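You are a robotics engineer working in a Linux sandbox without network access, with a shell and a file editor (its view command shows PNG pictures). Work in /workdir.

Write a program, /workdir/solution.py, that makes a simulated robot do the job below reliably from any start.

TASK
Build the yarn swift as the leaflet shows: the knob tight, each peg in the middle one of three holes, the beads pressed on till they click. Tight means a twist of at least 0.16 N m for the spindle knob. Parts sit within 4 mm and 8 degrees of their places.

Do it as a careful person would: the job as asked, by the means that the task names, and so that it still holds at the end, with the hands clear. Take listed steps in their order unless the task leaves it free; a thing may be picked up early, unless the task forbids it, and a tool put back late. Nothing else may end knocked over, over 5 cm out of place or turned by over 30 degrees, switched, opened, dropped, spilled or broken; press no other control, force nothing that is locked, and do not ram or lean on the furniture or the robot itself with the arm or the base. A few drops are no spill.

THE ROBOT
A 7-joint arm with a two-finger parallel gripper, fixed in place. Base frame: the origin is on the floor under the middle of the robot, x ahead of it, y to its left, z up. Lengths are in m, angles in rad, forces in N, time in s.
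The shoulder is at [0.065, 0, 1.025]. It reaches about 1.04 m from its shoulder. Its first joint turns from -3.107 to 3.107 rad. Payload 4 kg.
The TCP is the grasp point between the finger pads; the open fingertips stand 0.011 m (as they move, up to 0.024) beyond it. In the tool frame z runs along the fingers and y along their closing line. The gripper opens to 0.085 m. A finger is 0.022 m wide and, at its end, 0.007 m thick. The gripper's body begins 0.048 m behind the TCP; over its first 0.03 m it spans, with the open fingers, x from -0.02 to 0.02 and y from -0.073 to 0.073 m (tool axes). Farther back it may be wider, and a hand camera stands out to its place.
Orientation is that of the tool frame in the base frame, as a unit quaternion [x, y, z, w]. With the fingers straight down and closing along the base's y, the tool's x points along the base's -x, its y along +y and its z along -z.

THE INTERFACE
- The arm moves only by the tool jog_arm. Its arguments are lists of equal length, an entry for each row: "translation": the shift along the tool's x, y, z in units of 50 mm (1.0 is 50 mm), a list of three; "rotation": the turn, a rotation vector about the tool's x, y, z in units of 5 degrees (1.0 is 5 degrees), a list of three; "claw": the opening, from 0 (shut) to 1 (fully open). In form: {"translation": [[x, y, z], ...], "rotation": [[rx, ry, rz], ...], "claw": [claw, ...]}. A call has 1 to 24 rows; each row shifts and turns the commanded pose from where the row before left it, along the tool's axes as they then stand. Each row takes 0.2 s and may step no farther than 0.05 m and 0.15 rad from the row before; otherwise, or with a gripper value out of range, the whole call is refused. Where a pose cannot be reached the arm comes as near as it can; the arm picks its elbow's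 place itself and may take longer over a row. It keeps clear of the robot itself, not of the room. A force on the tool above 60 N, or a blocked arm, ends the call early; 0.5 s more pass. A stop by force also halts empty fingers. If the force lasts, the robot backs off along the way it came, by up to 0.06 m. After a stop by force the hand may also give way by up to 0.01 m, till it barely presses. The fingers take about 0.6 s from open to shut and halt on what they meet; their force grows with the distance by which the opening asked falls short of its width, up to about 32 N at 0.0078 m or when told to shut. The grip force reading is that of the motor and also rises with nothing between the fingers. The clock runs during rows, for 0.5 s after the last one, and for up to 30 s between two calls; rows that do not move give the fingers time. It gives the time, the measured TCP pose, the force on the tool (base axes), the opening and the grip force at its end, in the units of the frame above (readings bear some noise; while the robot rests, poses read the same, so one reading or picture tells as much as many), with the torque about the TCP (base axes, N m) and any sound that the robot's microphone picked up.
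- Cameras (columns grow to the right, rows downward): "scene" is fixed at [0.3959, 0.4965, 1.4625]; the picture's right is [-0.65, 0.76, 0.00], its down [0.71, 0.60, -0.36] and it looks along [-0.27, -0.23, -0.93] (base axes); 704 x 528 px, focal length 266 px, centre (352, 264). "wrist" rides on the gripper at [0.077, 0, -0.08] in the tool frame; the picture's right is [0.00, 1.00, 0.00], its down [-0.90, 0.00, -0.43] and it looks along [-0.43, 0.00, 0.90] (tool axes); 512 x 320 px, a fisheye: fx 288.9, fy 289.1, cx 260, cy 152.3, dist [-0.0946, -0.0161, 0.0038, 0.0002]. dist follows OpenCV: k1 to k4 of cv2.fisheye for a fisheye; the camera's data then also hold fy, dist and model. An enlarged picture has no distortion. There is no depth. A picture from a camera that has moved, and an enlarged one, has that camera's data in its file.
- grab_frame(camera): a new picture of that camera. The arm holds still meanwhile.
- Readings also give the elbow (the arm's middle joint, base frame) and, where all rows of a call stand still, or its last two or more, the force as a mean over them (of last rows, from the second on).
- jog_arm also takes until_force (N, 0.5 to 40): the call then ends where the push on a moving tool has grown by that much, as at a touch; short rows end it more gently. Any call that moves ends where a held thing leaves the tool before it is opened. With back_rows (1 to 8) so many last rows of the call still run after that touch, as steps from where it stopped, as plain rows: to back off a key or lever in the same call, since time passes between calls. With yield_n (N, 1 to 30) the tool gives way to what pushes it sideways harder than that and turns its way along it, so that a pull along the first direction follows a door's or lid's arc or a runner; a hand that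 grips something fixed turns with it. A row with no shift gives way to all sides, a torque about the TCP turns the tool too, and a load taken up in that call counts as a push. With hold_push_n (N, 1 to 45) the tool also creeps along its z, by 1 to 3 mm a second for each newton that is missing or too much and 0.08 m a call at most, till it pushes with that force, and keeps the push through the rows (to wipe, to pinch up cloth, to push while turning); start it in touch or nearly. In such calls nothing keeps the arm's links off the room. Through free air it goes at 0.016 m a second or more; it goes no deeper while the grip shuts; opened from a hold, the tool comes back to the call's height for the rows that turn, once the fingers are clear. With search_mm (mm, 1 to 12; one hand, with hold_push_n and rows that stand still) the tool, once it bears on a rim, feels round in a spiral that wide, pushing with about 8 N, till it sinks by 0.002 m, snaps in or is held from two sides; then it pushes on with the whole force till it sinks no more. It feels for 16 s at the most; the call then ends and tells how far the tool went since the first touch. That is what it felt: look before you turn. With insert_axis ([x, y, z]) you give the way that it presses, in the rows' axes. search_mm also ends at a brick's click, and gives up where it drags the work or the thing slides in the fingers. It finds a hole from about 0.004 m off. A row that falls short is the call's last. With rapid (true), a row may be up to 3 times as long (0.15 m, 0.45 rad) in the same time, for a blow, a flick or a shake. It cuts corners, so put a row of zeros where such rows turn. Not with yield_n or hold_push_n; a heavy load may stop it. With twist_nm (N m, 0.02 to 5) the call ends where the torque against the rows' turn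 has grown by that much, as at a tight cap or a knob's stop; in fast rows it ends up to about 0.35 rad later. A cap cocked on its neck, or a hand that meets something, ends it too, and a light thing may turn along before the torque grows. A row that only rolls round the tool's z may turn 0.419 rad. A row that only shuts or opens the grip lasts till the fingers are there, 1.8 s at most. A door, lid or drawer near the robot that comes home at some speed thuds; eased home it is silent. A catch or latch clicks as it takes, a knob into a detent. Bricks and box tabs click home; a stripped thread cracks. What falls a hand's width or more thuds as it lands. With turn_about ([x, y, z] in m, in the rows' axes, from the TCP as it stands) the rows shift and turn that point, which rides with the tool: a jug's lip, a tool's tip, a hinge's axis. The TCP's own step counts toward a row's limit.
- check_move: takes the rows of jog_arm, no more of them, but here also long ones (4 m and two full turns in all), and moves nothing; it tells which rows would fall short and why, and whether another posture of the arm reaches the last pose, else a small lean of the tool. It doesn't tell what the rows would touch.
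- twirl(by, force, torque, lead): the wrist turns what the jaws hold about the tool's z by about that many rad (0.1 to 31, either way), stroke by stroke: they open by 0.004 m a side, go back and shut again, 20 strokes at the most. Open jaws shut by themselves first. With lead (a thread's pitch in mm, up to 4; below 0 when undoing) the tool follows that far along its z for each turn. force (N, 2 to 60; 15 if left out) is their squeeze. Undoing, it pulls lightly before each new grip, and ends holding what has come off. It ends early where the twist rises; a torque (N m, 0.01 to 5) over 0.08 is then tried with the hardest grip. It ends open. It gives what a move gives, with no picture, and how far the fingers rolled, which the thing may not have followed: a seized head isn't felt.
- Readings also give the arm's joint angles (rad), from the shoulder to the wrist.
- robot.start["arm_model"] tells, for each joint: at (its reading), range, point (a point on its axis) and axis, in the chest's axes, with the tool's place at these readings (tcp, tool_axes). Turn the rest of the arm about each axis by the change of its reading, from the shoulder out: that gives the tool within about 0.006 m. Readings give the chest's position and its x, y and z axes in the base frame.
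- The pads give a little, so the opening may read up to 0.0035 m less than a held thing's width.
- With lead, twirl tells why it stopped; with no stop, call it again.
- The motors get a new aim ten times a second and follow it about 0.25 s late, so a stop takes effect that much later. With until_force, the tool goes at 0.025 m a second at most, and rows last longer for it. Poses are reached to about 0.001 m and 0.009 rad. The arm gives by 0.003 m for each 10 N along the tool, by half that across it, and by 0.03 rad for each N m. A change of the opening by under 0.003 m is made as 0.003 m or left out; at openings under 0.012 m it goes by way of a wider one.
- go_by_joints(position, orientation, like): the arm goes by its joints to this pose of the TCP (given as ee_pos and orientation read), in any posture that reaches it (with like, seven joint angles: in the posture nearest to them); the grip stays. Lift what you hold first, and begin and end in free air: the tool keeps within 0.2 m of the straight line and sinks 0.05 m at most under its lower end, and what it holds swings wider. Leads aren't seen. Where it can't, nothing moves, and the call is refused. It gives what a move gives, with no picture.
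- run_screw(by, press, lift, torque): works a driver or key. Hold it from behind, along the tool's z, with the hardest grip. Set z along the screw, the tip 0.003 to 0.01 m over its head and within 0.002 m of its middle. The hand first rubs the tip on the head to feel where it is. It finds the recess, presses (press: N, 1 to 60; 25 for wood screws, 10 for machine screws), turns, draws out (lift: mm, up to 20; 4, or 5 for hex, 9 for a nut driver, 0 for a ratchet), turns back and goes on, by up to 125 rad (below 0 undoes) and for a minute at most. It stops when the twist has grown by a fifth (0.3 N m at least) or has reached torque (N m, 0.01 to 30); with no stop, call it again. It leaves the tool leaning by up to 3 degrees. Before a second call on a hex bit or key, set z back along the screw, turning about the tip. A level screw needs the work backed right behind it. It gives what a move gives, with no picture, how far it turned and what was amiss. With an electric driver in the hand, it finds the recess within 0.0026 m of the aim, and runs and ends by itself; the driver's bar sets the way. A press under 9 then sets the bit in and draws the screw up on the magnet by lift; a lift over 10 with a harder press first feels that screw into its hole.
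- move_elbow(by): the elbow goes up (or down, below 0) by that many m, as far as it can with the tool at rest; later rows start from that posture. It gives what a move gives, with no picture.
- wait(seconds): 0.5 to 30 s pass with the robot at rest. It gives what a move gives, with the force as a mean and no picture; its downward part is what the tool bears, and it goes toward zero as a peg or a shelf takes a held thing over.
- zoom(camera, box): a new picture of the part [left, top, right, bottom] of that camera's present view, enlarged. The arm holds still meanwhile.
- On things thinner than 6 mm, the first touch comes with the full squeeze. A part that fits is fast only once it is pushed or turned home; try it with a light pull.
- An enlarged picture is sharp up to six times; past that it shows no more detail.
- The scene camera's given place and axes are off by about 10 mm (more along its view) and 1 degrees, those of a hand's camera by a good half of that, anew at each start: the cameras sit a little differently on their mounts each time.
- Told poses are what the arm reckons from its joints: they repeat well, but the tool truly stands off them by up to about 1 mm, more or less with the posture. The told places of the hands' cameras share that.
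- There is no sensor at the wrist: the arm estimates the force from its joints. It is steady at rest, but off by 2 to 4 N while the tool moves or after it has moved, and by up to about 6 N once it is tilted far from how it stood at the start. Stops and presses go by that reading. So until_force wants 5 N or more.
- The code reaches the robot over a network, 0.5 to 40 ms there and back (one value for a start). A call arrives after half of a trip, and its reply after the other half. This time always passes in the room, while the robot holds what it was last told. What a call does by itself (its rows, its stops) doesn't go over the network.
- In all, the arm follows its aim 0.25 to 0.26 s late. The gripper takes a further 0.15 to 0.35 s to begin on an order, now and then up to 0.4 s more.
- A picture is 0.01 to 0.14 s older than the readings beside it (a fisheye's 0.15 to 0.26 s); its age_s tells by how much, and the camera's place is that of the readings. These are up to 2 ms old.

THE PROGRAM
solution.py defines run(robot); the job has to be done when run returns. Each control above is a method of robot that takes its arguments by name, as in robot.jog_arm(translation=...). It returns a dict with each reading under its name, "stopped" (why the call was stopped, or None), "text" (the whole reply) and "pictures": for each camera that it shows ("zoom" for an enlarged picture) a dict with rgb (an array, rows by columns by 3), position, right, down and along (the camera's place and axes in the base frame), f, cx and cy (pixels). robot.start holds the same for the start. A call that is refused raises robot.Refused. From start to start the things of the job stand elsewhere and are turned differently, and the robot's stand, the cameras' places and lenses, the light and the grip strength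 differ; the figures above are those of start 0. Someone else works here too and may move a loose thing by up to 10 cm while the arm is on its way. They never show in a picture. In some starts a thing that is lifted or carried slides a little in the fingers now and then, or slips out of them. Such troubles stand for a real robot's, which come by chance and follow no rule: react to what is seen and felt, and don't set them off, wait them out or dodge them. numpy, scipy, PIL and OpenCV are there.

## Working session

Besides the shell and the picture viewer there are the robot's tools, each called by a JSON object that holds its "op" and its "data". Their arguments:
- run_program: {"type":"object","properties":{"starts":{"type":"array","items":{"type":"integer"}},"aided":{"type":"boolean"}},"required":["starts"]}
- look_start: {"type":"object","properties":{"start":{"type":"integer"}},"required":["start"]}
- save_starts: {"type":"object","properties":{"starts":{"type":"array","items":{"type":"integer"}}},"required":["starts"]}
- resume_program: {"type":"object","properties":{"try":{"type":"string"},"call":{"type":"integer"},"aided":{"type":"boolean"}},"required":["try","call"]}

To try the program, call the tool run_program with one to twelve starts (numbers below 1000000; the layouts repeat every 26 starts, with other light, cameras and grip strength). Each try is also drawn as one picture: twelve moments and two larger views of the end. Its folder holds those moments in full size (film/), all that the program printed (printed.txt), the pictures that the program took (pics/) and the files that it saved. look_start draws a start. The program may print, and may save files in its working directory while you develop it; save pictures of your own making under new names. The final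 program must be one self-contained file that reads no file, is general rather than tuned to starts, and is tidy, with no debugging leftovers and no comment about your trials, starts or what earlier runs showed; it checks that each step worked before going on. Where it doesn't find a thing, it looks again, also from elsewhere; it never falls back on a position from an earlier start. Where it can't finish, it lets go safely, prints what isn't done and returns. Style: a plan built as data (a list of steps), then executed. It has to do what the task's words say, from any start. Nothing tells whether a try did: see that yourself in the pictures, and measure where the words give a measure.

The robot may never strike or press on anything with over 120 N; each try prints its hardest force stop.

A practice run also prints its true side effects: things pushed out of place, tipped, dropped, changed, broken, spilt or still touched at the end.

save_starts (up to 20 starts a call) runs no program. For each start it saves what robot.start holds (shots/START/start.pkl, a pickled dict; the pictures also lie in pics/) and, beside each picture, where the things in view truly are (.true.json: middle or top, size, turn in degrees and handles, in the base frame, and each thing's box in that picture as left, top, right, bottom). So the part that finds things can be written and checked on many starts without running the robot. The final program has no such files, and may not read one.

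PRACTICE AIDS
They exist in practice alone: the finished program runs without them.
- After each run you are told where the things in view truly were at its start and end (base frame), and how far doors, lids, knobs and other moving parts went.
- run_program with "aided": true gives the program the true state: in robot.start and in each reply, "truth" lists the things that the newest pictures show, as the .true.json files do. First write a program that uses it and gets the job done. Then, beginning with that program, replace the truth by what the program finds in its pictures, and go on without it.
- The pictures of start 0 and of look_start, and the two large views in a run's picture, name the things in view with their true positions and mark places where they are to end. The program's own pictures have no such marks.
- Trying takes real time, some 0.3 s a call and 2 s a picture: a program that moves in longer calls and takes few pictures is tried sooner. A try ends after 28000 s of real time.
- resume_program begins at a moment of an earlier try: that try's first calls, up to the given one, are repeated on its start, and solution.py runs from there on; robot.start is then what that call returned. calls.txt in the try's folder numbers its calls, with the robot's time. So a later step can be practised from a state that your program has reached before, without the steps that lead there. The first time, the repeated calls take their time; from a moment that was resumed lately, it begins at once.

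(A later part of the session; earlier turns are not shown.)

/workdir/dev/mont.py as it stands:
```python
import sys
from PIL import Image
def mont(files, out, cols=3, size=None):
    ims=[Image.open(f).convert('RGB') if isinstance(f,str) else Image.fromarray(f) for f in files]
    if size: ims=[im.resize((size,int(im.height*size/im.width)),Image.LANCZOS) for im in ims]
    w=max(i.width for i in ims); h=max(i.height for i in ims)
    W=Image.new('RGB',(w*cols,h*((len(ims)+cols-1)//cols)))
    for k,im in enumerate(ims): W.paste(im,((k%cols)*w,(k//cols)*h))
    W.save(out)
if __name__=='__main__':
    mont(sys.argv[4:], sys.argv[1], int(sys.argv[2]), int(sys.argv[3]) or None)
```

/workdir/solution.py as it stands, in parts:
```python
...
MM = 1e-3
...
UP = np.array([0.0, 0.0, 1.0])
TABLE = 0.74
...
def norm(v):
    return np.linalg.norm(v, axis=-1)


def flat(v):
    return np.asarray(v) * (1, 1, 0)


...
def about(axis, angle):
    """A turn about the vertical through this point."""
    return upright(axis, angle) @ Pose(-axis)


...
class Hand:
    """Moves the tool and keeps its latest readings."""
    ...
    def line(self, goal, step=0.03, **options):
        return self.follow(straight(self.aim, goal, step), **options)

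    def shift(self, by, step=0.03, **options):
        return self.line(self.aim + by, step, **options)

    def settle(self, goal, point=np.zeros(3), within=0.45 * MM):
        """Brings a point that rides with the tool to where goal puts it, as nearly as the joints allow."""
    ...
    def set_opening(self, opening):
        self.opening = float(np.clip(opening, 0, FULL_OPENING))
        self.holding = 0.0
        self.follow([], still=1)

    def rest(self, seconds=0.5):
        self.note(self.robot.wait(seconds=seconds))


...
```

```bash
cd /workdir; sed -n 700,830p runs/031_start3/log.txt | sed 's/ el \[.*q \[[^]]*\]//' | cut -c1-190
```

```text
   t878.1 [668.6 308.8 302.4] F [1.3 0.  4.3] w24.8  
   v107 cross q0.80 n243 at [563.89 263.48  62.  ] d [-1.3  1.4  0. ] rot [ 0.    0.   -0.49]
   t879.2 [668.6 308.8 302.3] F [1.3 0.  4.5] w24.8  
   v108 cross q0.80 n243 at [563.84 263.54  62.  ] d [-0.05  0.06  0.  ] rot [0. 0. 0.]
   t880.3 [668.6 308.8 302.3] F [ 1.4 -0.1  4.3] w24.8  
   v109 yarn peg q0.46 n24 at [677.96 341.81  66.4 ] d [-1.01 -1.39 -0.4 ] rot [-0.  0.  0.]
   t881.4 [668.6 308.8 302.3] F [1.3 0.  4.4] w24.8  
   v110 yarn peg q0.86 n98 at [483.15 377.13  65.44] d [-1.04 -1.54 -1.36] rot [0.2  0.76 0.  ]
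   t882.6 [668.6 308.8 302.3] F [1.3 0.  4.4] w24.8  
   v111 yarn peg q0.00 n0 at [448.71 183.88  66.8 ] d [0. 0. 0.] rot [0. 0. 0.]
   t884.2 [555.4 224.7 301.8] F [ 1.4 -0.1  4.1] w24.8  
   t885.8 [436.6 151.2 301.1] F [0.3 0.3 3.5] w24.8  
   t886.9 [436.9 151.2 301.2] F [0.6 0.5 3.6] w24.8  
   v112 cross q0.91 n307 at [564.57 262.48  62.  ] d [ 0.73 -1.06  0.  ] rot [0.   0.   0.37]
   t888.0 [436.9 151.2 301.3] F [0.5 0.6 3.5] w24.8  
   v113 cross q0.90 n306 at [564.66 262.49  62.  ] d [0.08 0.01 0.  ] rot [ 0.  0. -0.]
   t889.1 [436.9 151.2 301.3] F [0.6 0.5 3.6] w24.8  
   v114 yarn peg q0.90 n40 at [450.87 181.42  66.68] d [ 0.83 -0.68 -0.12] rot [ 0.16  0.12 -0.  ]
== disc 1 over its peg  t=889
   t892.0 [436.5 151.  301.2] F [ 0.2 -0.9  4.4] w24.8  
   t893.8 [452.9 196.3 301.3] F [ 2.7 -0.8  4.3] w40.9  
   t895.8 [466.4 269.6 301.7] F [ 0.7 -1.2  2.7] w40.9  
   t897.6 [466.2 348.3 301. ] F [ 2.2 -1.2  1.7] w40.9  
   t899.3 [456.2 418.1 300.4] F [2.5 0.3 2.3] w40.9  
   t900.8 [457.1 417.4 228.6] F [-0.4 -1.4  1.2] w40.9  
   t902.4 [457.4 416.9 155.4] F [ 1.5 -0.1  1.7] w40.9  
   t903.4 [457.3 416.8 155.5] F [ 1.5 -0.2  1.6] w40.9  
   v115 cross q0.92 n103 at [565.69 261.47  62.  ] d [ 1.04 -1.02  0.  ] rot [ 0.   0.  -0.5]
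   t904.5 [457.3 416.8 155.4] F [ 1.5 -0.1  1.5] w40.9  
   v116 cross q0.93 n101 at [565.67 261.46  62.  ] d [-0.02 -0.01  0.  ] rot [ 0.    0.   -0.01]
   t906.4 [458.7 417.1 137.8] F [2.7 0.  1.8] w40.9  
   t909.1 [460.4 417.1  95.7] F [1.2 0.6 2.3] w40.9  
   t910.2 [458.7 417.5  95.6] F [1.3 0.  1.6] w40.9  
   t911.4 [458.7 417.5  95.6] F [1.3 0.1 1.8] w30.1  
   t916.7 [387.9 325.4  96.9] F [ 1.7 -0.2  4.2] w30.1  
   t918.8 [381.3 301.7  96.7] F [0.9 0.8 3.1] w30.1  
   t919.8 [381.3 301.7  96.7] F [0.5 0.  2.9] w40.9  
   t921.7 [382.7 302.6 148.2] F [-0.9 -2.1  1.9] w40.9  
   t922.7 [383.1 301.8 148.4] F [-0.4 -2.1  1.8] w40.9  
   v117 cross q0.88 n100 at [565.9  260.99  62.  ] d [ 0.23 -0.47  0.  ] rot [ 0.    0.   -0.13]
   t925.8 [382.4 302.5 210.3] F [ 2.2 -2.2  1. ] w85.1  
   t927.6 [346.5 356.4 209.8] F [1.  0.3 2.9] w85.1  
   t929.4 [317.8 389.7 209.9] F [ 1.4 -1.6  2.6] w85.1  
   t930.4 [317.8 389.7 209.9] F [ 1.4 -1.6  2.8] w85.1  
   t932.0 [317.8 389.7 209.9] F [ 1.3 -1.6  2.7] w59.2  
   t934.2 [318.1 389.6 210.3] F [ 2.  -0.6  3. ] w59.2  
   t935.8 [354.8 420.4  83.9] F [ 2.  -1.   4.3] w59.2  
   t936.8 [354.8 420.3  84.8] F [ 2.2 -1.   4.2] w59.2  
   v118 yarn rest disc q0.96 n80 at [357.9  423.58   0.46] d [-0.14  0.09  0.46] rot [0. 0. 0.]
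   t938.6 [354.9 420.6  67.2] F [ 1.6 -1.6  2.7] w59.2  
   t941.4 [354.4 420.5  25. ] F [ 1.6 -0.1  2. ] w59.2  
   t943.0 [354.4 420.5  25.3] F [ 1.7 -0.1  2. ] w47.5  
   t944.8 [354.9 420.8  58.3] F [ 2.5 -2.3  2.1] w47.5  
   t946.5 [354.5 420.4 143.1] F [ 0.1 -1.5  1.9] w47.5  
   t948.3 [355.1 420.7 213.5] F [ 0.2 -0.9  3.6] w47.5  
   t949.8 [473.3 378.5 213.3] F [ 0.6 -0.6  1.8] w47.5  
   t951.4 [585.9 303.4 212.2] F [ 1.3 -2.6  1. ] w47.5  
   t953.0 [646.1 244.  212.7] F [1.2 1.6 1.1] w47.5  
   t954.0 [645.9 244.2 212.5] F [1.3 1.6 1.1] w47.5  
   v119 cross q0.65 n123 at [566.18 262.32  62.  ] d [0.27 1.33 0.  ] rot [ 0.    0.   -0.36]
   t955.1 [645.9 244.2 212.6] F [1.3 1.6 1.1] w47.5  
   v120 cross q0.64 n122 at [566.09 262.05  62.  ] d [-0.08 -0.27  0.  ] rot [0.  0.  0.1]
   t956.3 [645.9 244.2 212.6] F [1.4 1.6 1.1] w47.5  
   v121 yarn rest disc q0.91 n75 at [650.58 243.35 187.37] d [0.29 0.22 0.08] rot [-0.03 -0.67  0.  ]
   v121 yarn peg q0.71 n104 at [702.16 229.77  66.79] d [-0.32 -0.7  -0.01] rot [-0.05 -0.49  0.  ]
   t958.0 [697.6 231.8 204.2] F [0.  0.  2.9] w47.5  
   t959.3 [696.2 230.8 196.9] F [ 0.7 -1.4  2.2] w47.5  
   t960.5 [696.7 230.9 197.3] F [ 0.8 -0.3  2.9] w47.5  
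   t965.8 [698.2 230.  137.2] F [2.4 0.1 0.7] w47.5  
   t968.5 [698.3 230.2 109.8] F [2.2 0.4 0.5] w47.5  
   t969.7 [698.3 230.1 110.7] F [2.1 0.5 0.5] w47.5  
   t970.7 [698.3 230.1 110.7] F [2.1 0.6 0.6] w47.5  
   v122 cross q0.80 n61 at [565.96 261.05  62.  ] d [-0.14 -1.    0.  ] rot [0.  0.  0.2]
   t971.9 [698.3 230.1 110.7] F [1.9 0.5 0.7] w59.6  
   t975.0 [700.1 230.4 207.3] F [1.5 0.3 1.3] w59.6  
   t976.1 [700.  230.1 206.6] F [1.3 0.3 1.3] w59.6  
   v123 cross q0.80 n96 at [566.17 261.35  62.  ] d [0.21 0.3  0.  ] rot [ 0.    0.   -0.06]
   t977.2 [700.  230.1 206.7] F [1.3 0.5 1.3] w59.6  
   v124 yarn rest disc q0.98 n48 at [702.31 229.19  84.31] d [ 0.86 -0.28  0.32] rot [-0.1 -0.  -0. ]
== disc 2 over its peg  t=977
   t980.0 [595.  327.2 209.2] F [ 1.1 -0.8  2.4] w85.1  
   t981.3 [503.5 382.3 210.3] F [ 1.9 -1.5  1.9] w85.1  
   t982.6 [408.7 417.3 211.4] F [ 2.4 -1.2  3.5] w85.1  
   t983.7 [409.3 416.3 211.7] F [ 2.7 -1.8  2.4] w85.1  
   t985.3 [409.3 416.3 211.6] F [ 2.6 -1.7  2.4] w59.2  
   t986.8 [453.  438.8  85.1] F [-0.3 -2.1  1.7] w59.2  
   t987.9 [453.2 438.4  85.7] F [-0.1 -2.1  1.8] w59.2  
   v125 yarn rest disc q1.00 n80 at [457.75 440.33   0.47] d [ 0.13 -0.05  0.47] rot [0. 0. 0.]
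   t989.7 [453.7 438.1  67.3] F [ 1.4 -1.3  1.6] w59.2  
   t992.5 [454.1 437.7  24.5] F [-0.1 -2.1  3.3] w59.2  
   t994.1 [454.  437.4  25. ] F [ 0.1 -1.5  3.2] w48.1  
   t995.8 [454.1 438.   58.8] F [ 1.6 -1.2  2.5] w48.1  
   t997.6 [453.4 437.5 143.1] F [ 0.9 -1.3  2.7] w48.1  
   t999.4 [452.9 437.6 212.8] F [ 0.3 -0.7  3.4] w48.1  
   t1000.9 [536.1 381.4 213.3] F [ 0.  -0.5  2.7] w48.1  
   t1003.5 [536.  382.3 213.2] F [ 0.1 -1.   2.4] w48.1  
   t1005.9 [535.9 381.2 213.9] F [ 1.1 -0.4  3.1] w48.1  
   t1007.4 [584.3 340.9 212.6] F [0.1 1.  3.4] w48.1  
   t1008.5 [584.3 340.9 212.5] F [0.2 0.9 3.5] w48.1  
   v126 cross q0.63 n119 at [568.49 260.68  62.  ] d [ 2.32 -0.67  0.  ] rot [ 0.    0.   -0.12]
   t1009.6 [584.3 341.  212.5] F [0.3 1.  3.3] w48.1  
   v127 yarn rest disc q0.94 n78 at [585.21 345.48 187.14] d [-0.21 -0.13 -0.37] rot [-0.93  0.45  0.  ]
   v127 yarn peg q0.40 n104 at [583.53 380.    67.76] d [-16.53 -17.07   0.96] rot [-3.14  7.73  0.  ]
   t1011.1 [596.8 380.2 204.4] F [ 1.4 -0.8  2.4] w48.1  
   t1012.5 [595.9 380.9 197. ] F [ 0.5 -1.   2.9] w48.1  
   t1017.8 [595.4 380.7 137.7] F [ 1.  -0.8  4.6] w48.1  
   t1020.5 [595.9 379.8 109.8] F [ 0.2 -0.1  4.3] w48.1  
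   t1021.7 [595.8 379.7 111.1] F [0.4 0.  4.3] w48.1  
   t1022.7 [595.7 379.7 111. ] F [0.5 0.  4.2] w48.1  
   v128 cross q0.89 n57 at [565.05 260.96  62.  ] d [-3.44  0.28  0.  ] rot [ 0.    0.   -1.32]
   t1023.9 [595.7 379.7 111. ] F [0.6 0.  4.3] w58.9  
   t1027.0 [596.2 378.4 207.3] F [ 3.5 -0.7  5.8] w58.9  
   t1028.1 [596.  378.4 206.7] F [ 3.5 -0.7  5.7] w58.9  
   v129 cross q0.68 n103 at [565.13 261.52  62.  ] d [0.08 0.56 0.  ] rot [0. 0. 0.]
   t1029.2 [596.1 378.4 206.8] F [ 3.4 -0.7  5.8] w58.9  
   v130 yarn rest disc q0.97 n64 at [596.93 384.38  84.15] d [ 0.34 -1.28  0.26] rot [-1.51  0.83  0.  ]
== disc 3 over its peg  t=1029
   t1031.8 [461.  401.1 209.4] F [ 2.8 -0.7  3.5] w85.1  
   t1033.5 [335.8 390.3 210.5] F [3.3 0.6 2.6] w85.1  
   t1037.6 [335.7 389.6 210.1] F [0.9 1.3 3.4] w85.1  
   t1039.3 [227.5 350.2 210.8] F [2.7 0.5 4.8] w85.1  
   t1040.3 [227.8 350.4 210.6] F [2.8 0.3 4.9] w85.1  
   t1041.9 [227.8 350.4 210.6] F [2.7 0.4 4.9] w59.2  
   t1043.4 [270.1 369.9  84.2] F [ 1.  -1.   2.9] w59.2  
   t1044.5 [270.  370.   84.8] F [ 1.1 -1.   2.9] w59.2  
   v131 yarn rest disc q1.00 n80 at [274.6  372.76   0.25] d [-0.15  0.35  0.25] rot [0. 0. 0.]
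   t1046.3 [270.5 370.3  67.2] F [ 3.  -0.8  2.3] w59.2  
   t1049.0 [269.9 369.5  25. ] F [ 0.3 -0.7  3. ] w59.2  
   t1050.2 [270.7 370.4  26. ] F [ 0.1 -1.1  2.8] w59.2  
   t1051.8 [270.6 370.5  26.1] F [ 0.3 -0.9  5.4] w47.2  
   t1053.5 [271.3 370.6  58.6] F [ 0.6 -1.8  2.1] w47.2  
```

```bash
cd /workdir; grep -n "^==" runs/031_start3/log.txt | sed -n 10,22p; python3 dev/mont.py /tmp/m.jpg 4 400 runs/031_start3/v1{00,01,02,03,04,05,06,07,09,10,12,14}.jpg; sed -n 640,700p runs/031_start3/log.txt | sed 's/ el \[.*q \[[^]]*\]//' | cut -c1-190
```

```text
509:== knob, screwed tight  t=488
539:== peg 1 in its middle hole  t=700
574:== peg 2 in its middle hole  t=741
607:== peg 3 in its middle hole  t=780
644:== peg 4 in its middle hole  t=823
689:== check the pegs  t=868
718:== disc 1 over its peg  t=889
779:== disc 2 over its peg  t=977
816:== disc 3 over its peg  t=1029
854:== disc 4 over its peg  t=1083
897:== bead 1, clicked on  t=1140
960:== bead 2, clicked on  t=1218
1056:== peg 2 in its middle hole  t=1319
   t822.0 [428.3 288.1 207.7] F [0.8 0.1 3.7] w24.8  
   v92 cross q0.74 n279 at [564.8  262.22  62.  ] d [-0.34  0.59  0.  ] rot [ 0.    0.   -0.21]
   t823.1 [428.3 288.1 207.8] F [0.8 0.2 3.6] w24.8  
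   v93 yarn peg q0.87 n104 at [428.63 291.4   66.86] d [ 0.36 -1.8   0.06] rot [-0.07 -0.01 -0.  ]
== peg 4 in its middle hole  t=823
   t825.2 [525.3 227.7 209.9] F [ 1.7 -0.5  3.3] w85.1  
   t826.7 [609.3 138.6 211.1] F [ 0.3 -0.1  2.8] w85.1  
   t828.3 [675.7  25.3 213.6] F [2.2 2.  1.9] w85.1  
   t829.8 [710.7 -81.7 215.3] F [-0.5 -0.5  1.1] w85.1  
   t830.8 [710.6 -81.3 215.6] F [-0.3 -0.4  0.9] w85.1  
   t832.4 [710.6 -81.3 215.5] F [-0.4 -0.4  1. ] w24.8  
   t833.5 [719.3 -88.  148.2] F [ 1.6 -1.6  3.5] w24.8  
   t834.5 [719.4 -88.2 147.8] F [ 1.5 -1.4  3. ] w24.8  
   v94 yarn peg q0.90 n104 at [722.67 -89.29   4.59] d [-0.24  0.1  -0.11] rot [0. 0. 0.]
   t836.4 [719.2 -88.2 130.1] F [ 3.  -1.1  3.2] w24.8  
   t839.1 [719.5 -88.5  88. ] F [ 0.4 -1.1  2. ] w24.8  
   t840.6 [719.4 -88.5  87.9] F [ 0.4 -1.1  2.1] w14.0  
   t842.5 [718.9 -88.7 121.3] F [ 1.9 -1.5  2.4] w14.0  
   t844.4 [719.3 -88.4 204.6] F [2.5 0.2 2. ] w14.0  
   t846.1 [654.8   5.9 218.5] F [ 1.7 -0.7  1.3] w14.0  
   t847.8 [537.3 110.  219.7] F [ 2.7 -0.4  2.4] w14.0  
   t849.6 [494.4 133.9 188. ] F [ 0.5 -0.5  2.8] w14.0  
   t850.6 [494.4 133.9 188.5] F [ 0.3 -0.5  2.8] w14.0  
   v95 cross q0.92 n277 at [565.91 261.73  62.  ] d [ 1.11 -0.49  0.  ] rot [ 0.    0.   -0.19]
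   t851.7 [494.4 133.9 188.4] F [ 0.4 -0.5  2.7] w14.0  
   v96 yarn peg q0.78 n102 at [497.65 133.3  104.43] d [ 0.33 -0.12 -0.75] rot [-0.23 -0.2   0.  ]
   v96 dark arm q0.94 n191 at [565.71 261.31  62.  ] d [-0.2  -0.42  0.  ] rot [ 0.   0.  -0.2]
   t853.3 [530.3 125.3 179.9] F [-0.1 -0.3  1.8] w14.0  
   t854.6 [531.  125.2 173. ] F [0.2 0.  2.2] w14.0  
   t856.7 [531.1 125.4 152.4] F [0.6 1.5 1.5] w14.0  
   t857.8 [531.4 125.7 153.1] F [0.7 1.5 1.7] w14.0  
   v97 cross q0.90 n217 at [566.1  261.91  62.  ] d [0.39 0.6  0.  ] rot [0.   0.   0.38]
   t858.8 [531.4 125.7 153.1] F [0.5 1.4 1.7] w24.8  
   t860.7 [531.3 124.8 208.6] F [ 2.2 -0.5  2.2] w24.8  
   t861.8 [531.4 124.8 208.1] F [ 2.2 -0.7  2.1] w24.8  
   v98 cross q0.09 n285 at [565.15 266.69  62.  ] d [-0.94  4.78  0.  ] rot [ 0.    0.   -3.08]
   v98 cross q0.54 n334 at [564.66 262.34  62.  ] d [-1.44  0.43  0.  ] rot [  0.     0.   -37.86]
   t863.1 [531.4 124.9 208.2] F [ 2.3 -0.4  2.2] w24.8  
   v99 cross q0.14 n335 at [557.94 263.17  62.  ] d [-6.72  0.83  0.  ] rot [0.   0.   1.34]
   v99 cross q0.63 n340 at [565.65 262.5   62.  ] d [0.99 0.17 0.  ] rot [  0.     0.   -11.65]
   t864.5 [531.4 124.9 208.2] F [ 2.2 -0.4  2.1] w24.8  
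   v100 cross q0.61 n340 at [565.26 261.76  62.  ] d [-0.38 -0.74  0.  ] rot [0.   0.   1.23]
   t865.7 [531.4 124.9 208.2] F [ 2.3 -0.5  2.1] w24.8  
   v101 cross q0.29 n344 at [562.45 260.29  62.  ] d [-2.81 -1.47  0.  ] rot [0.  0.  3.7]
   v101 cross q0.77 n348 at [565.35 262.17  62.  ] d [0.09 0.41 0.  ] rot [0.   0.   5.68]
   t867.0 [531.4 124.9 208.1] F [ 2.1 -0.3  2.2] w24.8  
   v102 cross q0.75 n346 at [565.31 262.21  62.  ] d [-0.04  0.03  0.  ] rot [ 0.    0.   -0.03]
   t868.1 [531.4 124.9 208.1] F [ 2.3 -0.4  2.2] w24.8  
   v103 yarn peg q0.57 n28 at [452.32 180.38  66.8 ] d [ 2.27 -2.38 -0.  ] rot [ 0.01 -0.   -0.  ]
== check the pegs  t=868
   t869.6 [553.2 202.7 287.6] F [ 2.  -0.6  2.7] w24.8  
   t870.7 [561.1 266.2 346. ] F [ 2.  -0.1  3. ] w24.8  
   t871.7 [561.4 265.7 346.5] F [ 2.  -0.2  3.4] w24.8  
   v104 cross q0.65 n374 at [565.19 262.08  62.  ] d [-0.13 -0.13  0.  ] rot [0.   0.   0.59]
   t872.9 [561.4 265.8 346.3] F [ 1.9 -0.2  3.2] w24.8  
   v105 yarn peg q0.88 n98 at [644.72 145.15  65.69] d [-1.1  -2.48 -1.11] rot [-0.52 -0.21 -0.  ]
   t874.0 [561.4 265.8 346.4] F [ 2.  -0.3  3.3] w24.8  
   v106 yarn peg q0.10 n104 at [681.2  341.09  66.74] d [ 1.57 -1.63 -0.06] rot [-1.05  0.38 -0.  ]
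   t875.7 [621.4 290.2 322.2] F [1.6 0.2 3.8] w24.8  
   t877.0 [668.8 308.9 301.9] F [1.5 0.4 4.3] w24.8  
   t878.1 [668.6 308.8 302.4] F [1.3 0.  4.3] w24.8  
```

View /tmp/m.jpg

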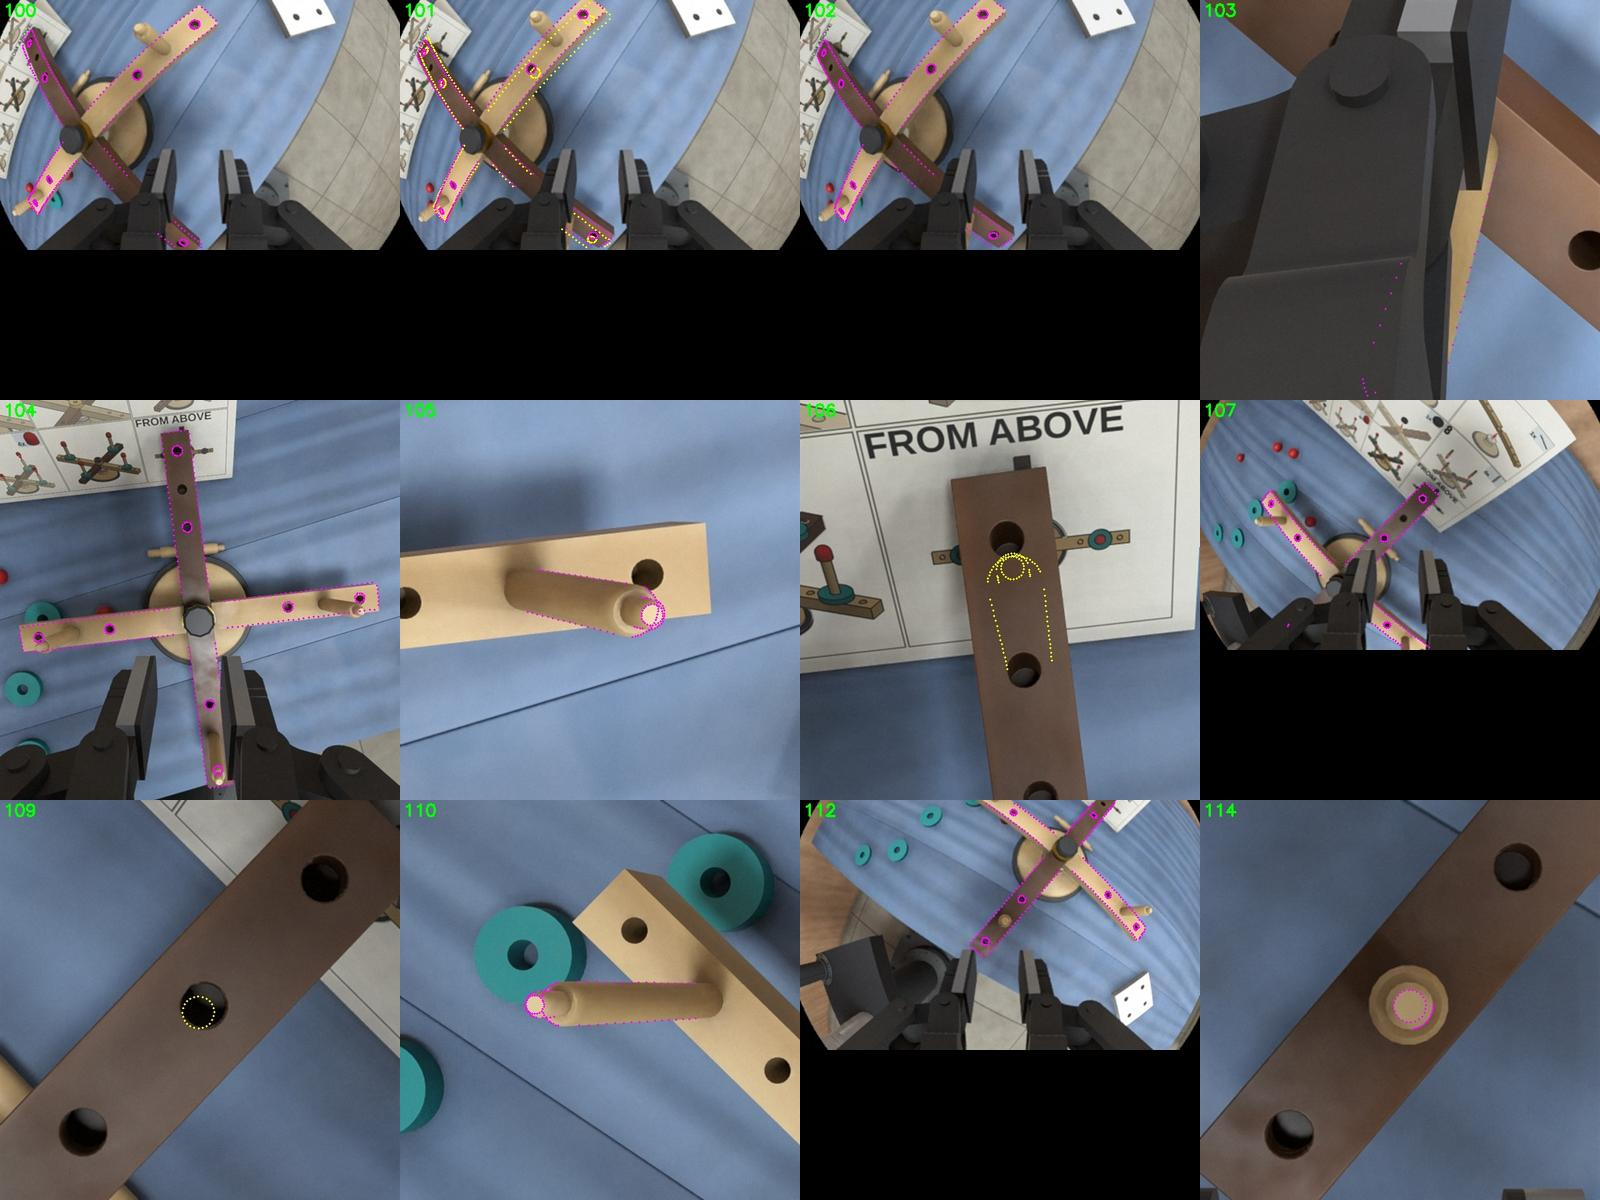

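```bash
cd /workdir; python3 dev/mont.py /tmp/m.jpg 3 520 runs/031_start3/v{083,084,091,092,095,097,098,099,096}.jpg; sed -n 574,641p runs/031_start3/log.txt | sed 's/ el \[.*q \[[^]]*\]//' | cut -c1-150 | grep -v "^   t.*w85"
```

```text
== peg 2 in its middle hole  t=741
   t748.0 [659.4 -89.9 215.7] F [ 1.4 -0.6  2.3] w25.6  
   t749.2 [670.7 -96.8 148.4] F [ 1.9 -0.1  1.3] w25.6  
   t750.2 [671.1 -96.8 148.7] F [2.3 0.  1.4] w25.6  
   v81 yarn peg q0.86 n104 at [673.56 -97.98   4.98] d [-1.16  0.04  0.28] rot [0. 0. 0.]
   t752.0 [671.  -97.4 129.4] F [ 1.9 -0.3  2.5] w25.6  
   t754.8 [670.3 -97.3  88.1] F [ 2.4 -1.1  3.2] w25.6  
   t755.9 [670.  -97.4  89.4] F [ 2.2 -1.3  3.1] w14.0  
   t757.7 [670.2 -97.4 121.7] F [2.6 0.9 2.9] w14.0  
   t759.5 [670.5 -97.5 205.6] F [0.8 0.  3.1] w14.0  
   t761.2 [682.5  12.  219.4] F [3.4 0.  1.8] w14.0  
   t763.0 [664.6 177.5 219.4] F [ 1.5 -0.6  2.7] w14.0  
   t764.7 [602.3 334.4 220.1] F [ 2.8 -0.7  2.5] w14.0  
   t766.2 [587.3 358.7 188.4] F [ 0.8 -1.3  5.2] w14.0  
   t767.3 [587.3 358.8 188.7] F [ 0.8 -1.2  5.2] w14.0  
   v82 cross q0.85 n154 at [565.91 261.76  62.  ] d [-0.01 -0.41  0.  ] rot [ 0.    0.   -0.08]
   t768.4 [587.3 358.8 188.7] F [ 0.9 -1.3  5.2] w14.0  
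   v83 yarn peg q0.78 n107 at [588.36 362.86 102.94] d [ 0.13  0.57 -1.07] rot [ 0.45 -0.27  0.  ]
   v83 dark arm q0.91 n125 at [565.34 261.29  62.  ] d [-0.57 -0.46  0.  ] rot [ 0.    0.   -0.36]
   t770.0 [596.8 394.1 181.4] F [ 2.1 -1.   3.7] w14.0  
   t771.3 [596.9 394.  174.4] F [ 1.2 -0.4  4.9] w14.0  
   t773.6 [596.3 393.8 153.6] F [ 1.8 -1.1  3.9] w14.0  
   t774.6 [596.4 393.9 154. ] F [ 1.7 -1.2  4. ] w14.0  
   v84 cross q0.87 n63 at [565.04 261.74  62.  ] d [-0.29  0.44  0.  ] rot [0.   0.   0.11]
   t775.9 [596.4 393.9 154. ] F [ 1.7 -1.1  4. ] w24.8  
   t777.8 [596.6 394.7 208.3] F [ 0.3 -0.3  2.4] w24.8  
   t778.8 [596.9 394.7 207.7] F [ 0.3 -0.3  2.4] w24.8  
   v85 cross q0.82 n128 at [565.16 262.02  62.  ] d [0.12 0.28 0.  ] rot [0.   0.   0.01]
   t779.9 [596.9 394.7 207.9] F [ 0.3 -0.2  2.5] w24.8  
   v86 yarn peg q0.88 n104 at [597.22 397.94  67.68] d [ 0.49 -0.47  0.88] rot [-0.  0. -0.]
== peg 3 in its middle hole  t=780
   t788.6 [700.9 -32.3 215.5] F [ 1.5 -1.4  2.8] w25.6  
   t789.7 [711.2 -39.2 148.6] F [1.7 0.5 3.1] w25.6  
   t790.8 [710.1 -39.8 148.4] F [2.1 0.8 3. ] w25.6  
   v87 yarn peg q0.86 n104 at [713.59 -40.14   4.23] d [-0.44  0.05 -0.47] rot [0. 0. 0.]
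   t792.6 [711.3 -39.1 130.4] F [1.7 0.5 2.3] w25.6  
   t795.4 [710.7 -40.4  88.9] F [2.  0.6 3.3] w25.6  
   t796.5 [710.3 -39.1  89.2] F [1.3 1.2 2.4] w25.6  
   t797.8 [710.3 -39.1  89.3] F [1.2 1.2 2.6] w14.0  
   t799.6 [710.3 -39.2 122.3] F [1.1 0.7 1.9] w14.0  
   t801.4 [710.  -39.3 205.2] F [2.2 0.7 1. ] w14.0  
   t803.3 [659.   58.9 219.5] F [2.6 0.9 2.7] w14.0  
   t805.0 [557.4 174.1 220. ] F [ 1.2 -0.5  3.8] w14.0  
   t806.8 [440.  246.2 220. ] F [1.  0.2 3.8] w14.0  
   t808.3 [420.  253.3 188.2] F [1.1 0.1 5.5] w14.0  
   t809.4 [420.  253.3 188.6] F [1.1 0.  5.4] w14.0  
   v88 cross q0.96 n267 at [564.69 261.57  62.  ] d [-0.47 -0.45  0.  ] rot [0.   0.   0.31]
   t810.5 [420.  253.3 188.6] F [1.1 0.2 5.5] w14.0  
   v89 cross q0.95 n266 at [564.69 261.58  62.  ] d [0. 0. 0.] rot [0. 0. 0.]
   t811.6 [420.  253.3 188.6] F [1.1 0.2 5.4] w14.0  
   v90 yarn peg q0.78 n109 at [420.41 257.66 102.77] d [ 0.37  0.73 -1.24] rot [ 0.65 -0.28 -0.  ]
   v90 pale arm q0.98 n188 at [565.02 261.24  62.  ] d [ 0.33 -0.33  0.  ] rot [0.   0.   0.08]
   t813.3 [427.7 288.1 181.8] F [ 2.3 -2.2  6.2] w14.0  
   t814.6 [428.3 288.2 173.9] F [ 2.8 -1.2  5.6] w14.0  
   t816.8 [428.9 288.4 154.5] F [ 0.6 -0.4  4.7] w14.0  
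   t817.8 [428.9 288.4 154.6] F [ 0.8 -0.3  4.6] w14.0  
   v91 cross q0.90 n215 at [565.14 261.63  62.  ] d [0.11 0.39 0.  ] rot [0.   0.   0.07]
   t819.0 [428.9 288.4 154.6] F [ 0.8 -0.3  4.7] w24.8  
   t821.0 [428.4 288.1 208.2] F [0.8 0.1 3.5] w24.8  
   t822.0 [428.3 288.1 207.7] F [0.8 0.1 3.7] w24.8  
   v92 cross q0.74 n279 at [564.8  262.22  62.  ] d [-0.34  0.59  0.  ] rot [ 0.    0.   -0.21]
```

View /tmp/m.jpg

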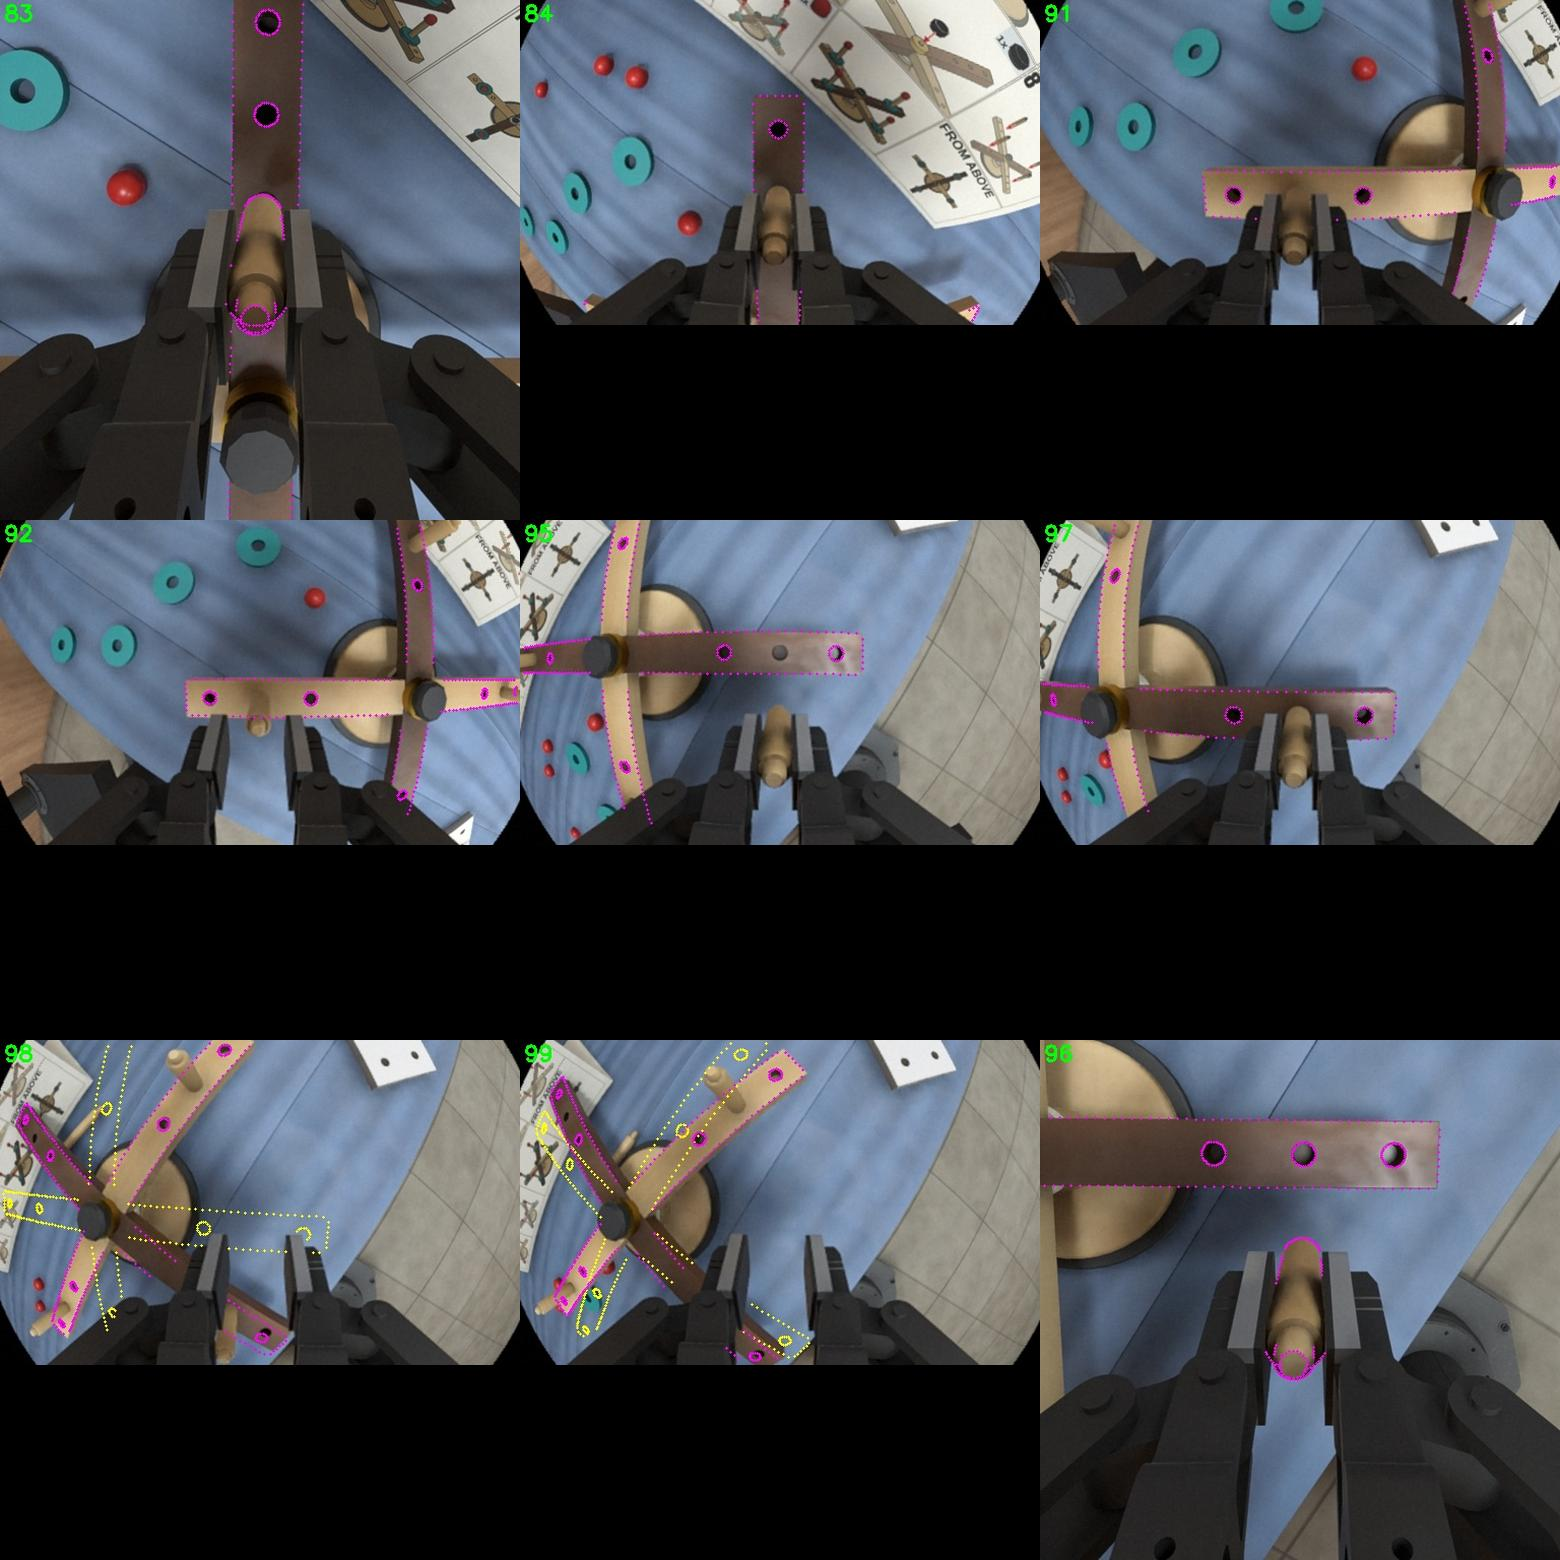

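```bash
cd /workdir; grep -n "" runs/031_start3/calls.txt | awk '{print}' | sed -n '1,3p'; awk '$0 ~ / 8(4[6-9]|5[0-9]|6[0-2])\./' runs/031_start3/calls.txt | cut -c1-160; cat dev/e11.py
```

```text
1:1 2.0 s jog_arm
2:2 3.7 s jog_arm
3:3 7.4 s go_by_joints
548 846.1 s jog_arm
549 847.8 s jog_arm
550 849.6 s jog_arm
551 850.6 s wait
552 850.6 s grab_frame
553 851.7 s wait
554 851.8 s zoom
555 853.3 s jog_arm
556 854.6 s jog_arm
557 856.7 s jog_arm
558 857.8 s wait
559 857.8 s grab_frame
560 858.8 s jog_arm
561 860.7 s jog_arm
562 861.8 s wait
563 861.8 s grab_frame
def run(robot):
    Hand.note = _n
    h = Hand(robot); h.opening = 0.0
    def show(tag):
        T = robot.grab_frame(camera='scene')['truth']
        print(tag, 't%.1f' % h.reply['time_s'], 'z%.1f' % ((h.pose.p[2]-TABLE)/MM), 'F', h.force, h.heard, ' | '.join('%s %s y%.0f t%.0f' % (t['name'][-3:], np.round(np.array(t['centre'])*1000).astype(int), t['yaw'], t['tilt']) for t in T if t['name'] in ('yarn peg','dark arm')))
    show('held')
    for k in range(6):
        h.shift(.001*UP, still=2); show('raise')
    h.set_opening(.025); show('open')
    for k in range(3):
        h.rest(.5); show('rest')
    h.shift(.06*UP, .008); show('up')
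```

```bash
cd /workdir; cat > dev/e12.py <<'EOF'
def run(robot):
    Hand.note = _n
    h = Hand(robot); h.opening = 0.0
    def show(tag):
        T = robot.grab_frame(camera='scene')['truth']
        print(tag, 't%.1f' % h.reply['time_s'], (h.pose.p-TABLE*UP)/MM, 'F', h.force, h.heard, ' | '.join('%s %s y%.0f t%.0f' % (t['name'][-3:], np.round(np.array(t['centre'])*1000).astype(int), t['yaw'], t['tilt']) for t in T if t['name'] in ('yarn peg','dark arm','pale arm')))
    show('held')
    h.set_opening(.025); show('open')
    for k in range(4):
        h.rest(.5); show('rest')
    h.shift(.06*UP, .008); show('up')
EOF
cat dev/p[1-6].py dev/dbg.py dev/e12.py > solution.py; ls runs | tail -3
```

```text
031_start3
031_start5
031_start6
```

{"op": "resume_program", "data": {"try": "031_start3", "call": 559, "aided": true}}

```text
start 3: the program ran to its end; ended at 865 s after 13 calls; force stops 0; side effects: none; picture: runs/032_start3/film.png
truly, at the start (base frame, m): swift base middle [0.565, 0.261, 0.794], turned -53.0 degrees; ball bearing middle [0.811, 0.08, 0.745], turned -50.0 degrees; thrust washer middle [0.759, 0.139, 0.744], turned 20.0 degrees; brass collar middle [0.805, -0.022, 0.746], turned 142.0 degrees; pale arm middle [0.484, 0.159, 0.751], turned -46.0 degrees; dark arm middle [0.453, 0.101, 0.751], turned -45.0 degrees; yarn peg middle [0.665, -0.049, 0.795], turned 100.0 degrees; yarn rest disc middle [0.358, 0.423, 0.745], turned 128.0 degrees; yarn peg middle [0.714, -0.04, 0.795], turned 100.0 degrees; yarn rest disc middle [0.444, 0.33, 0.745], turned 177.0 degrees; yarn peg middle [0.674, -0.098, 0.795], turned 100.0 degrees; yarn rest disc middle [0.178, 0.4, 0.745], turned 134.0 degrees; yarn peg middle [0.723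, -0.09, 0.795], turned 100.0 degrees; yarn rest disc middle [0.275, 0.372, 0.745], turned 111.0 degrees; spindle knob middle [0.627, 0.109, 0.749], turned 80.0 degrees; peg bead middle [0.503, 0.37, 0.75], turned -96.0 degrees
truly, at the end (base frame, m): swift base middle [0.565, 0.261, 0.794], turned -53.0 degrees; brass collar middle [0.566, 0.262, 0.83], turned -138.0 degrees; pale arm middle [0.565, 0.261, 0.813], turned 0.0 degrees; dark arm middle [0.565, 0.261, 0.813], turned 89.0 degrees; yarn peg middle [0.662, 0.234, 0.747], turned 21.0 degrees; yarn rest disc middle [0.358, 0.423, 0.745], turned 128.0 degrees; yarn peg middle [0.425, 0.262, 0.857], turned -166.0 degrees; yarn rest disc middle [0.458, 0.44, 0.745], turned 177.0 degrees; yarn peg middle [0.568, 0.401, 0.857], turned 134.0 degrees; yarn rest disc middle [0.178, 0.4, 0.745], turned 134.0 degrees; yarn peg middle [0.562, 0.121, 0.857], turned 103.0 degrees; yarn rest disc middle [0.275, 0.372, 0.745], turned 111.0 degrees; spindle knob middle [0.565, 0.261, 0.846], turned 87.0 degrees; peg bead middle [0.503, 0.37, 0.75], turned -96.0 degrees; peg bead middle [0.481, 0.519, 0.75], turned 40.0 degrees; peg bead middle [0.438, 0.549, 0.75], turned -9.0 degrees
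held t857.8 [531.4 125.6 153.1] F [0.6 1.6 1.7]  arm [565 261 813] y-12 t0 | arm [566 261 813] y77 t0 | peg [702 231 857] y104 t0 | peg [429 291 857] y-166 t0 | peg [597 398 857] y-167 t0 | peg [535 125 861] y102 t0
open t858.8 [531.4 125.6 153.1] F [0.5 1.4 1.7]  arm [566 262 813] y-10 t0 | arm [565 262 813] y79 t0 | peg [701 237 858] y85 t3 | peg [427 286 859] y-173 t1 | peg [591 399 858] y-176 t0 | peg [542 123 859] y93 t4
rest t859.9 [531.4 125.6 153.1] F [0.6 1.4 1.7]  arm [565 261 813] y0 t0 | arm [565 261 813] y89 t1 | peg [769 307 786] y11 t148 | peg [428 264 858] y-165 t6 | peg [567 401 860] y133 t1 | peg [565 119 857] y104 t3
rest t860.9 [531.4 125.6 153.1] F [0.5 1.6 1.7]  arm [565 261 813] y0 t0 | arm [565 261 813] y89 t0 | peg [662 234 747] y21 t90 | peg [425 262 857] y-166 t0 | peg [568 401 858] y134 t0 | peg [562 122 858] y104 t1
rest t862.0 [531.4 125.6 153.1] F [0.6 1.5 1.6]  arm [565 261 813] y0 t0 | arm [565 261 813] y89 t0 | peg [662 234 747] y21 t90 | peg [425 262 857] y-166 t0 | peg [568 401 857] y134 t0 | peg [562 121 857] y104 t0
rest t863.1 [531.4 125.6 153. ] F [0.7 1.5 1.7]  arm [565 261 813] y0 t0 | arm [565 261 813] y89 t0 | peg [662 234 747] y21 t90 | peg [425 262 857] y-166 t0 | peg [568 401 857] y134 t0 | peg [562 121 857] y103 t0
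up t865.3 [530.8 125.8 213.5] F [ 0.8 -0.2  3.8]  arm [565 261 813] y0 t0 | arm [565 261 813] y89 t0 | peg [662 234 747] y21 t90 | peg [425 262 857] y-166 t0 | peg [568 401 857] y134 t0 | peg [562 121 857] y103 t0
```

```bash
cd /workdir; cat > dev/e12.py <<'EOF'
TRIALS = eval(open('/workdir/dev/trials.txt').read()) if False else TRIALS_HERE
def run(robot):
    Hand.note = _n
    h = Hand(robot); h.opening = 0.0
    def truth():
        T = robot.grab_frame(camera='scene')['truth']
        return [t for t in T if t['name'] == 'yarn peg' and t['centre'][2] > .84], [t for t in T if t['name'] == 'dark arm'][0]
    def tag():
        P, A = truth()
        return 'y%.0f t%.0f ' % (A['yaw'], A['tilt']) + ' '.join('%d/%d' % (t['centre'][2]*1000 - 857, t['tilt']) for t in P)
    def mine():
        P, A = truth()
        return min((np.array(t['centre']) for t in P), key=lambda c: norm(flat(c - h.pose.p)))
    first = h.pose; c0 = mine(); centre = np.array([.565, .261, 0])
    ang = lambda c: np.arctan2(c[1] - centre[1], c[0] - centre[0])
    for k, (drop, lateral, mode) in enumerate(TRIALS):
        if k:
            c = mine()
            tool = about(centre, ang(c) - ang(c0)) @ first
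            if norm(flat(tool.p - h.pose.p)) > .004:
                h.shift(.06*UP, .008); h.line(tool + .06*UP, .01); h.line(tool, .006)
            h.settle(tool, within=.6*MM); h.set_opening(0)
            out = flat(c - centre) / norm(flat(c - centre))
            h.shift(5*MM*UP, .002, still=2); h.shift((drop - 5)*MM*UP + lateral*MM*out, .002, still=2)
        else:
            h.shift((drop - 4)*MM*UP, .002, still=2)
        s = 'drop %.1f lat %.1f %s: F %s held %s' % (drop, lateral, mode, h.force, tag())
        if mode == 'two':
            h.set_opening(.0175); s += ' | ' + tag(); h.rest(1); s += ' | ' + tag()
        h.set_opening(.025); s += ' | ' + tag()
        h.rest(.5); s += ' | ' + tag()
        h.rest(2); s += ' | ' + tag()
        print(s)
EOF
mk(){ (cat dev/p[1-6].py dev/dbg.py; echo "TRIALS_HERE=$1"; cat dev/e12.py) > solution.py; }; mk "[(1,0,'one'),(0,0,'one'),(1,0,'one'),(2,0,'one'),(3,0,'one'),(1,1,'one'),(1,-1,'one'),(4,0,'two'),(4,0,'one'),(-1,0,'one'),(-2,0,'one')]"
```

```text
(no output)
```

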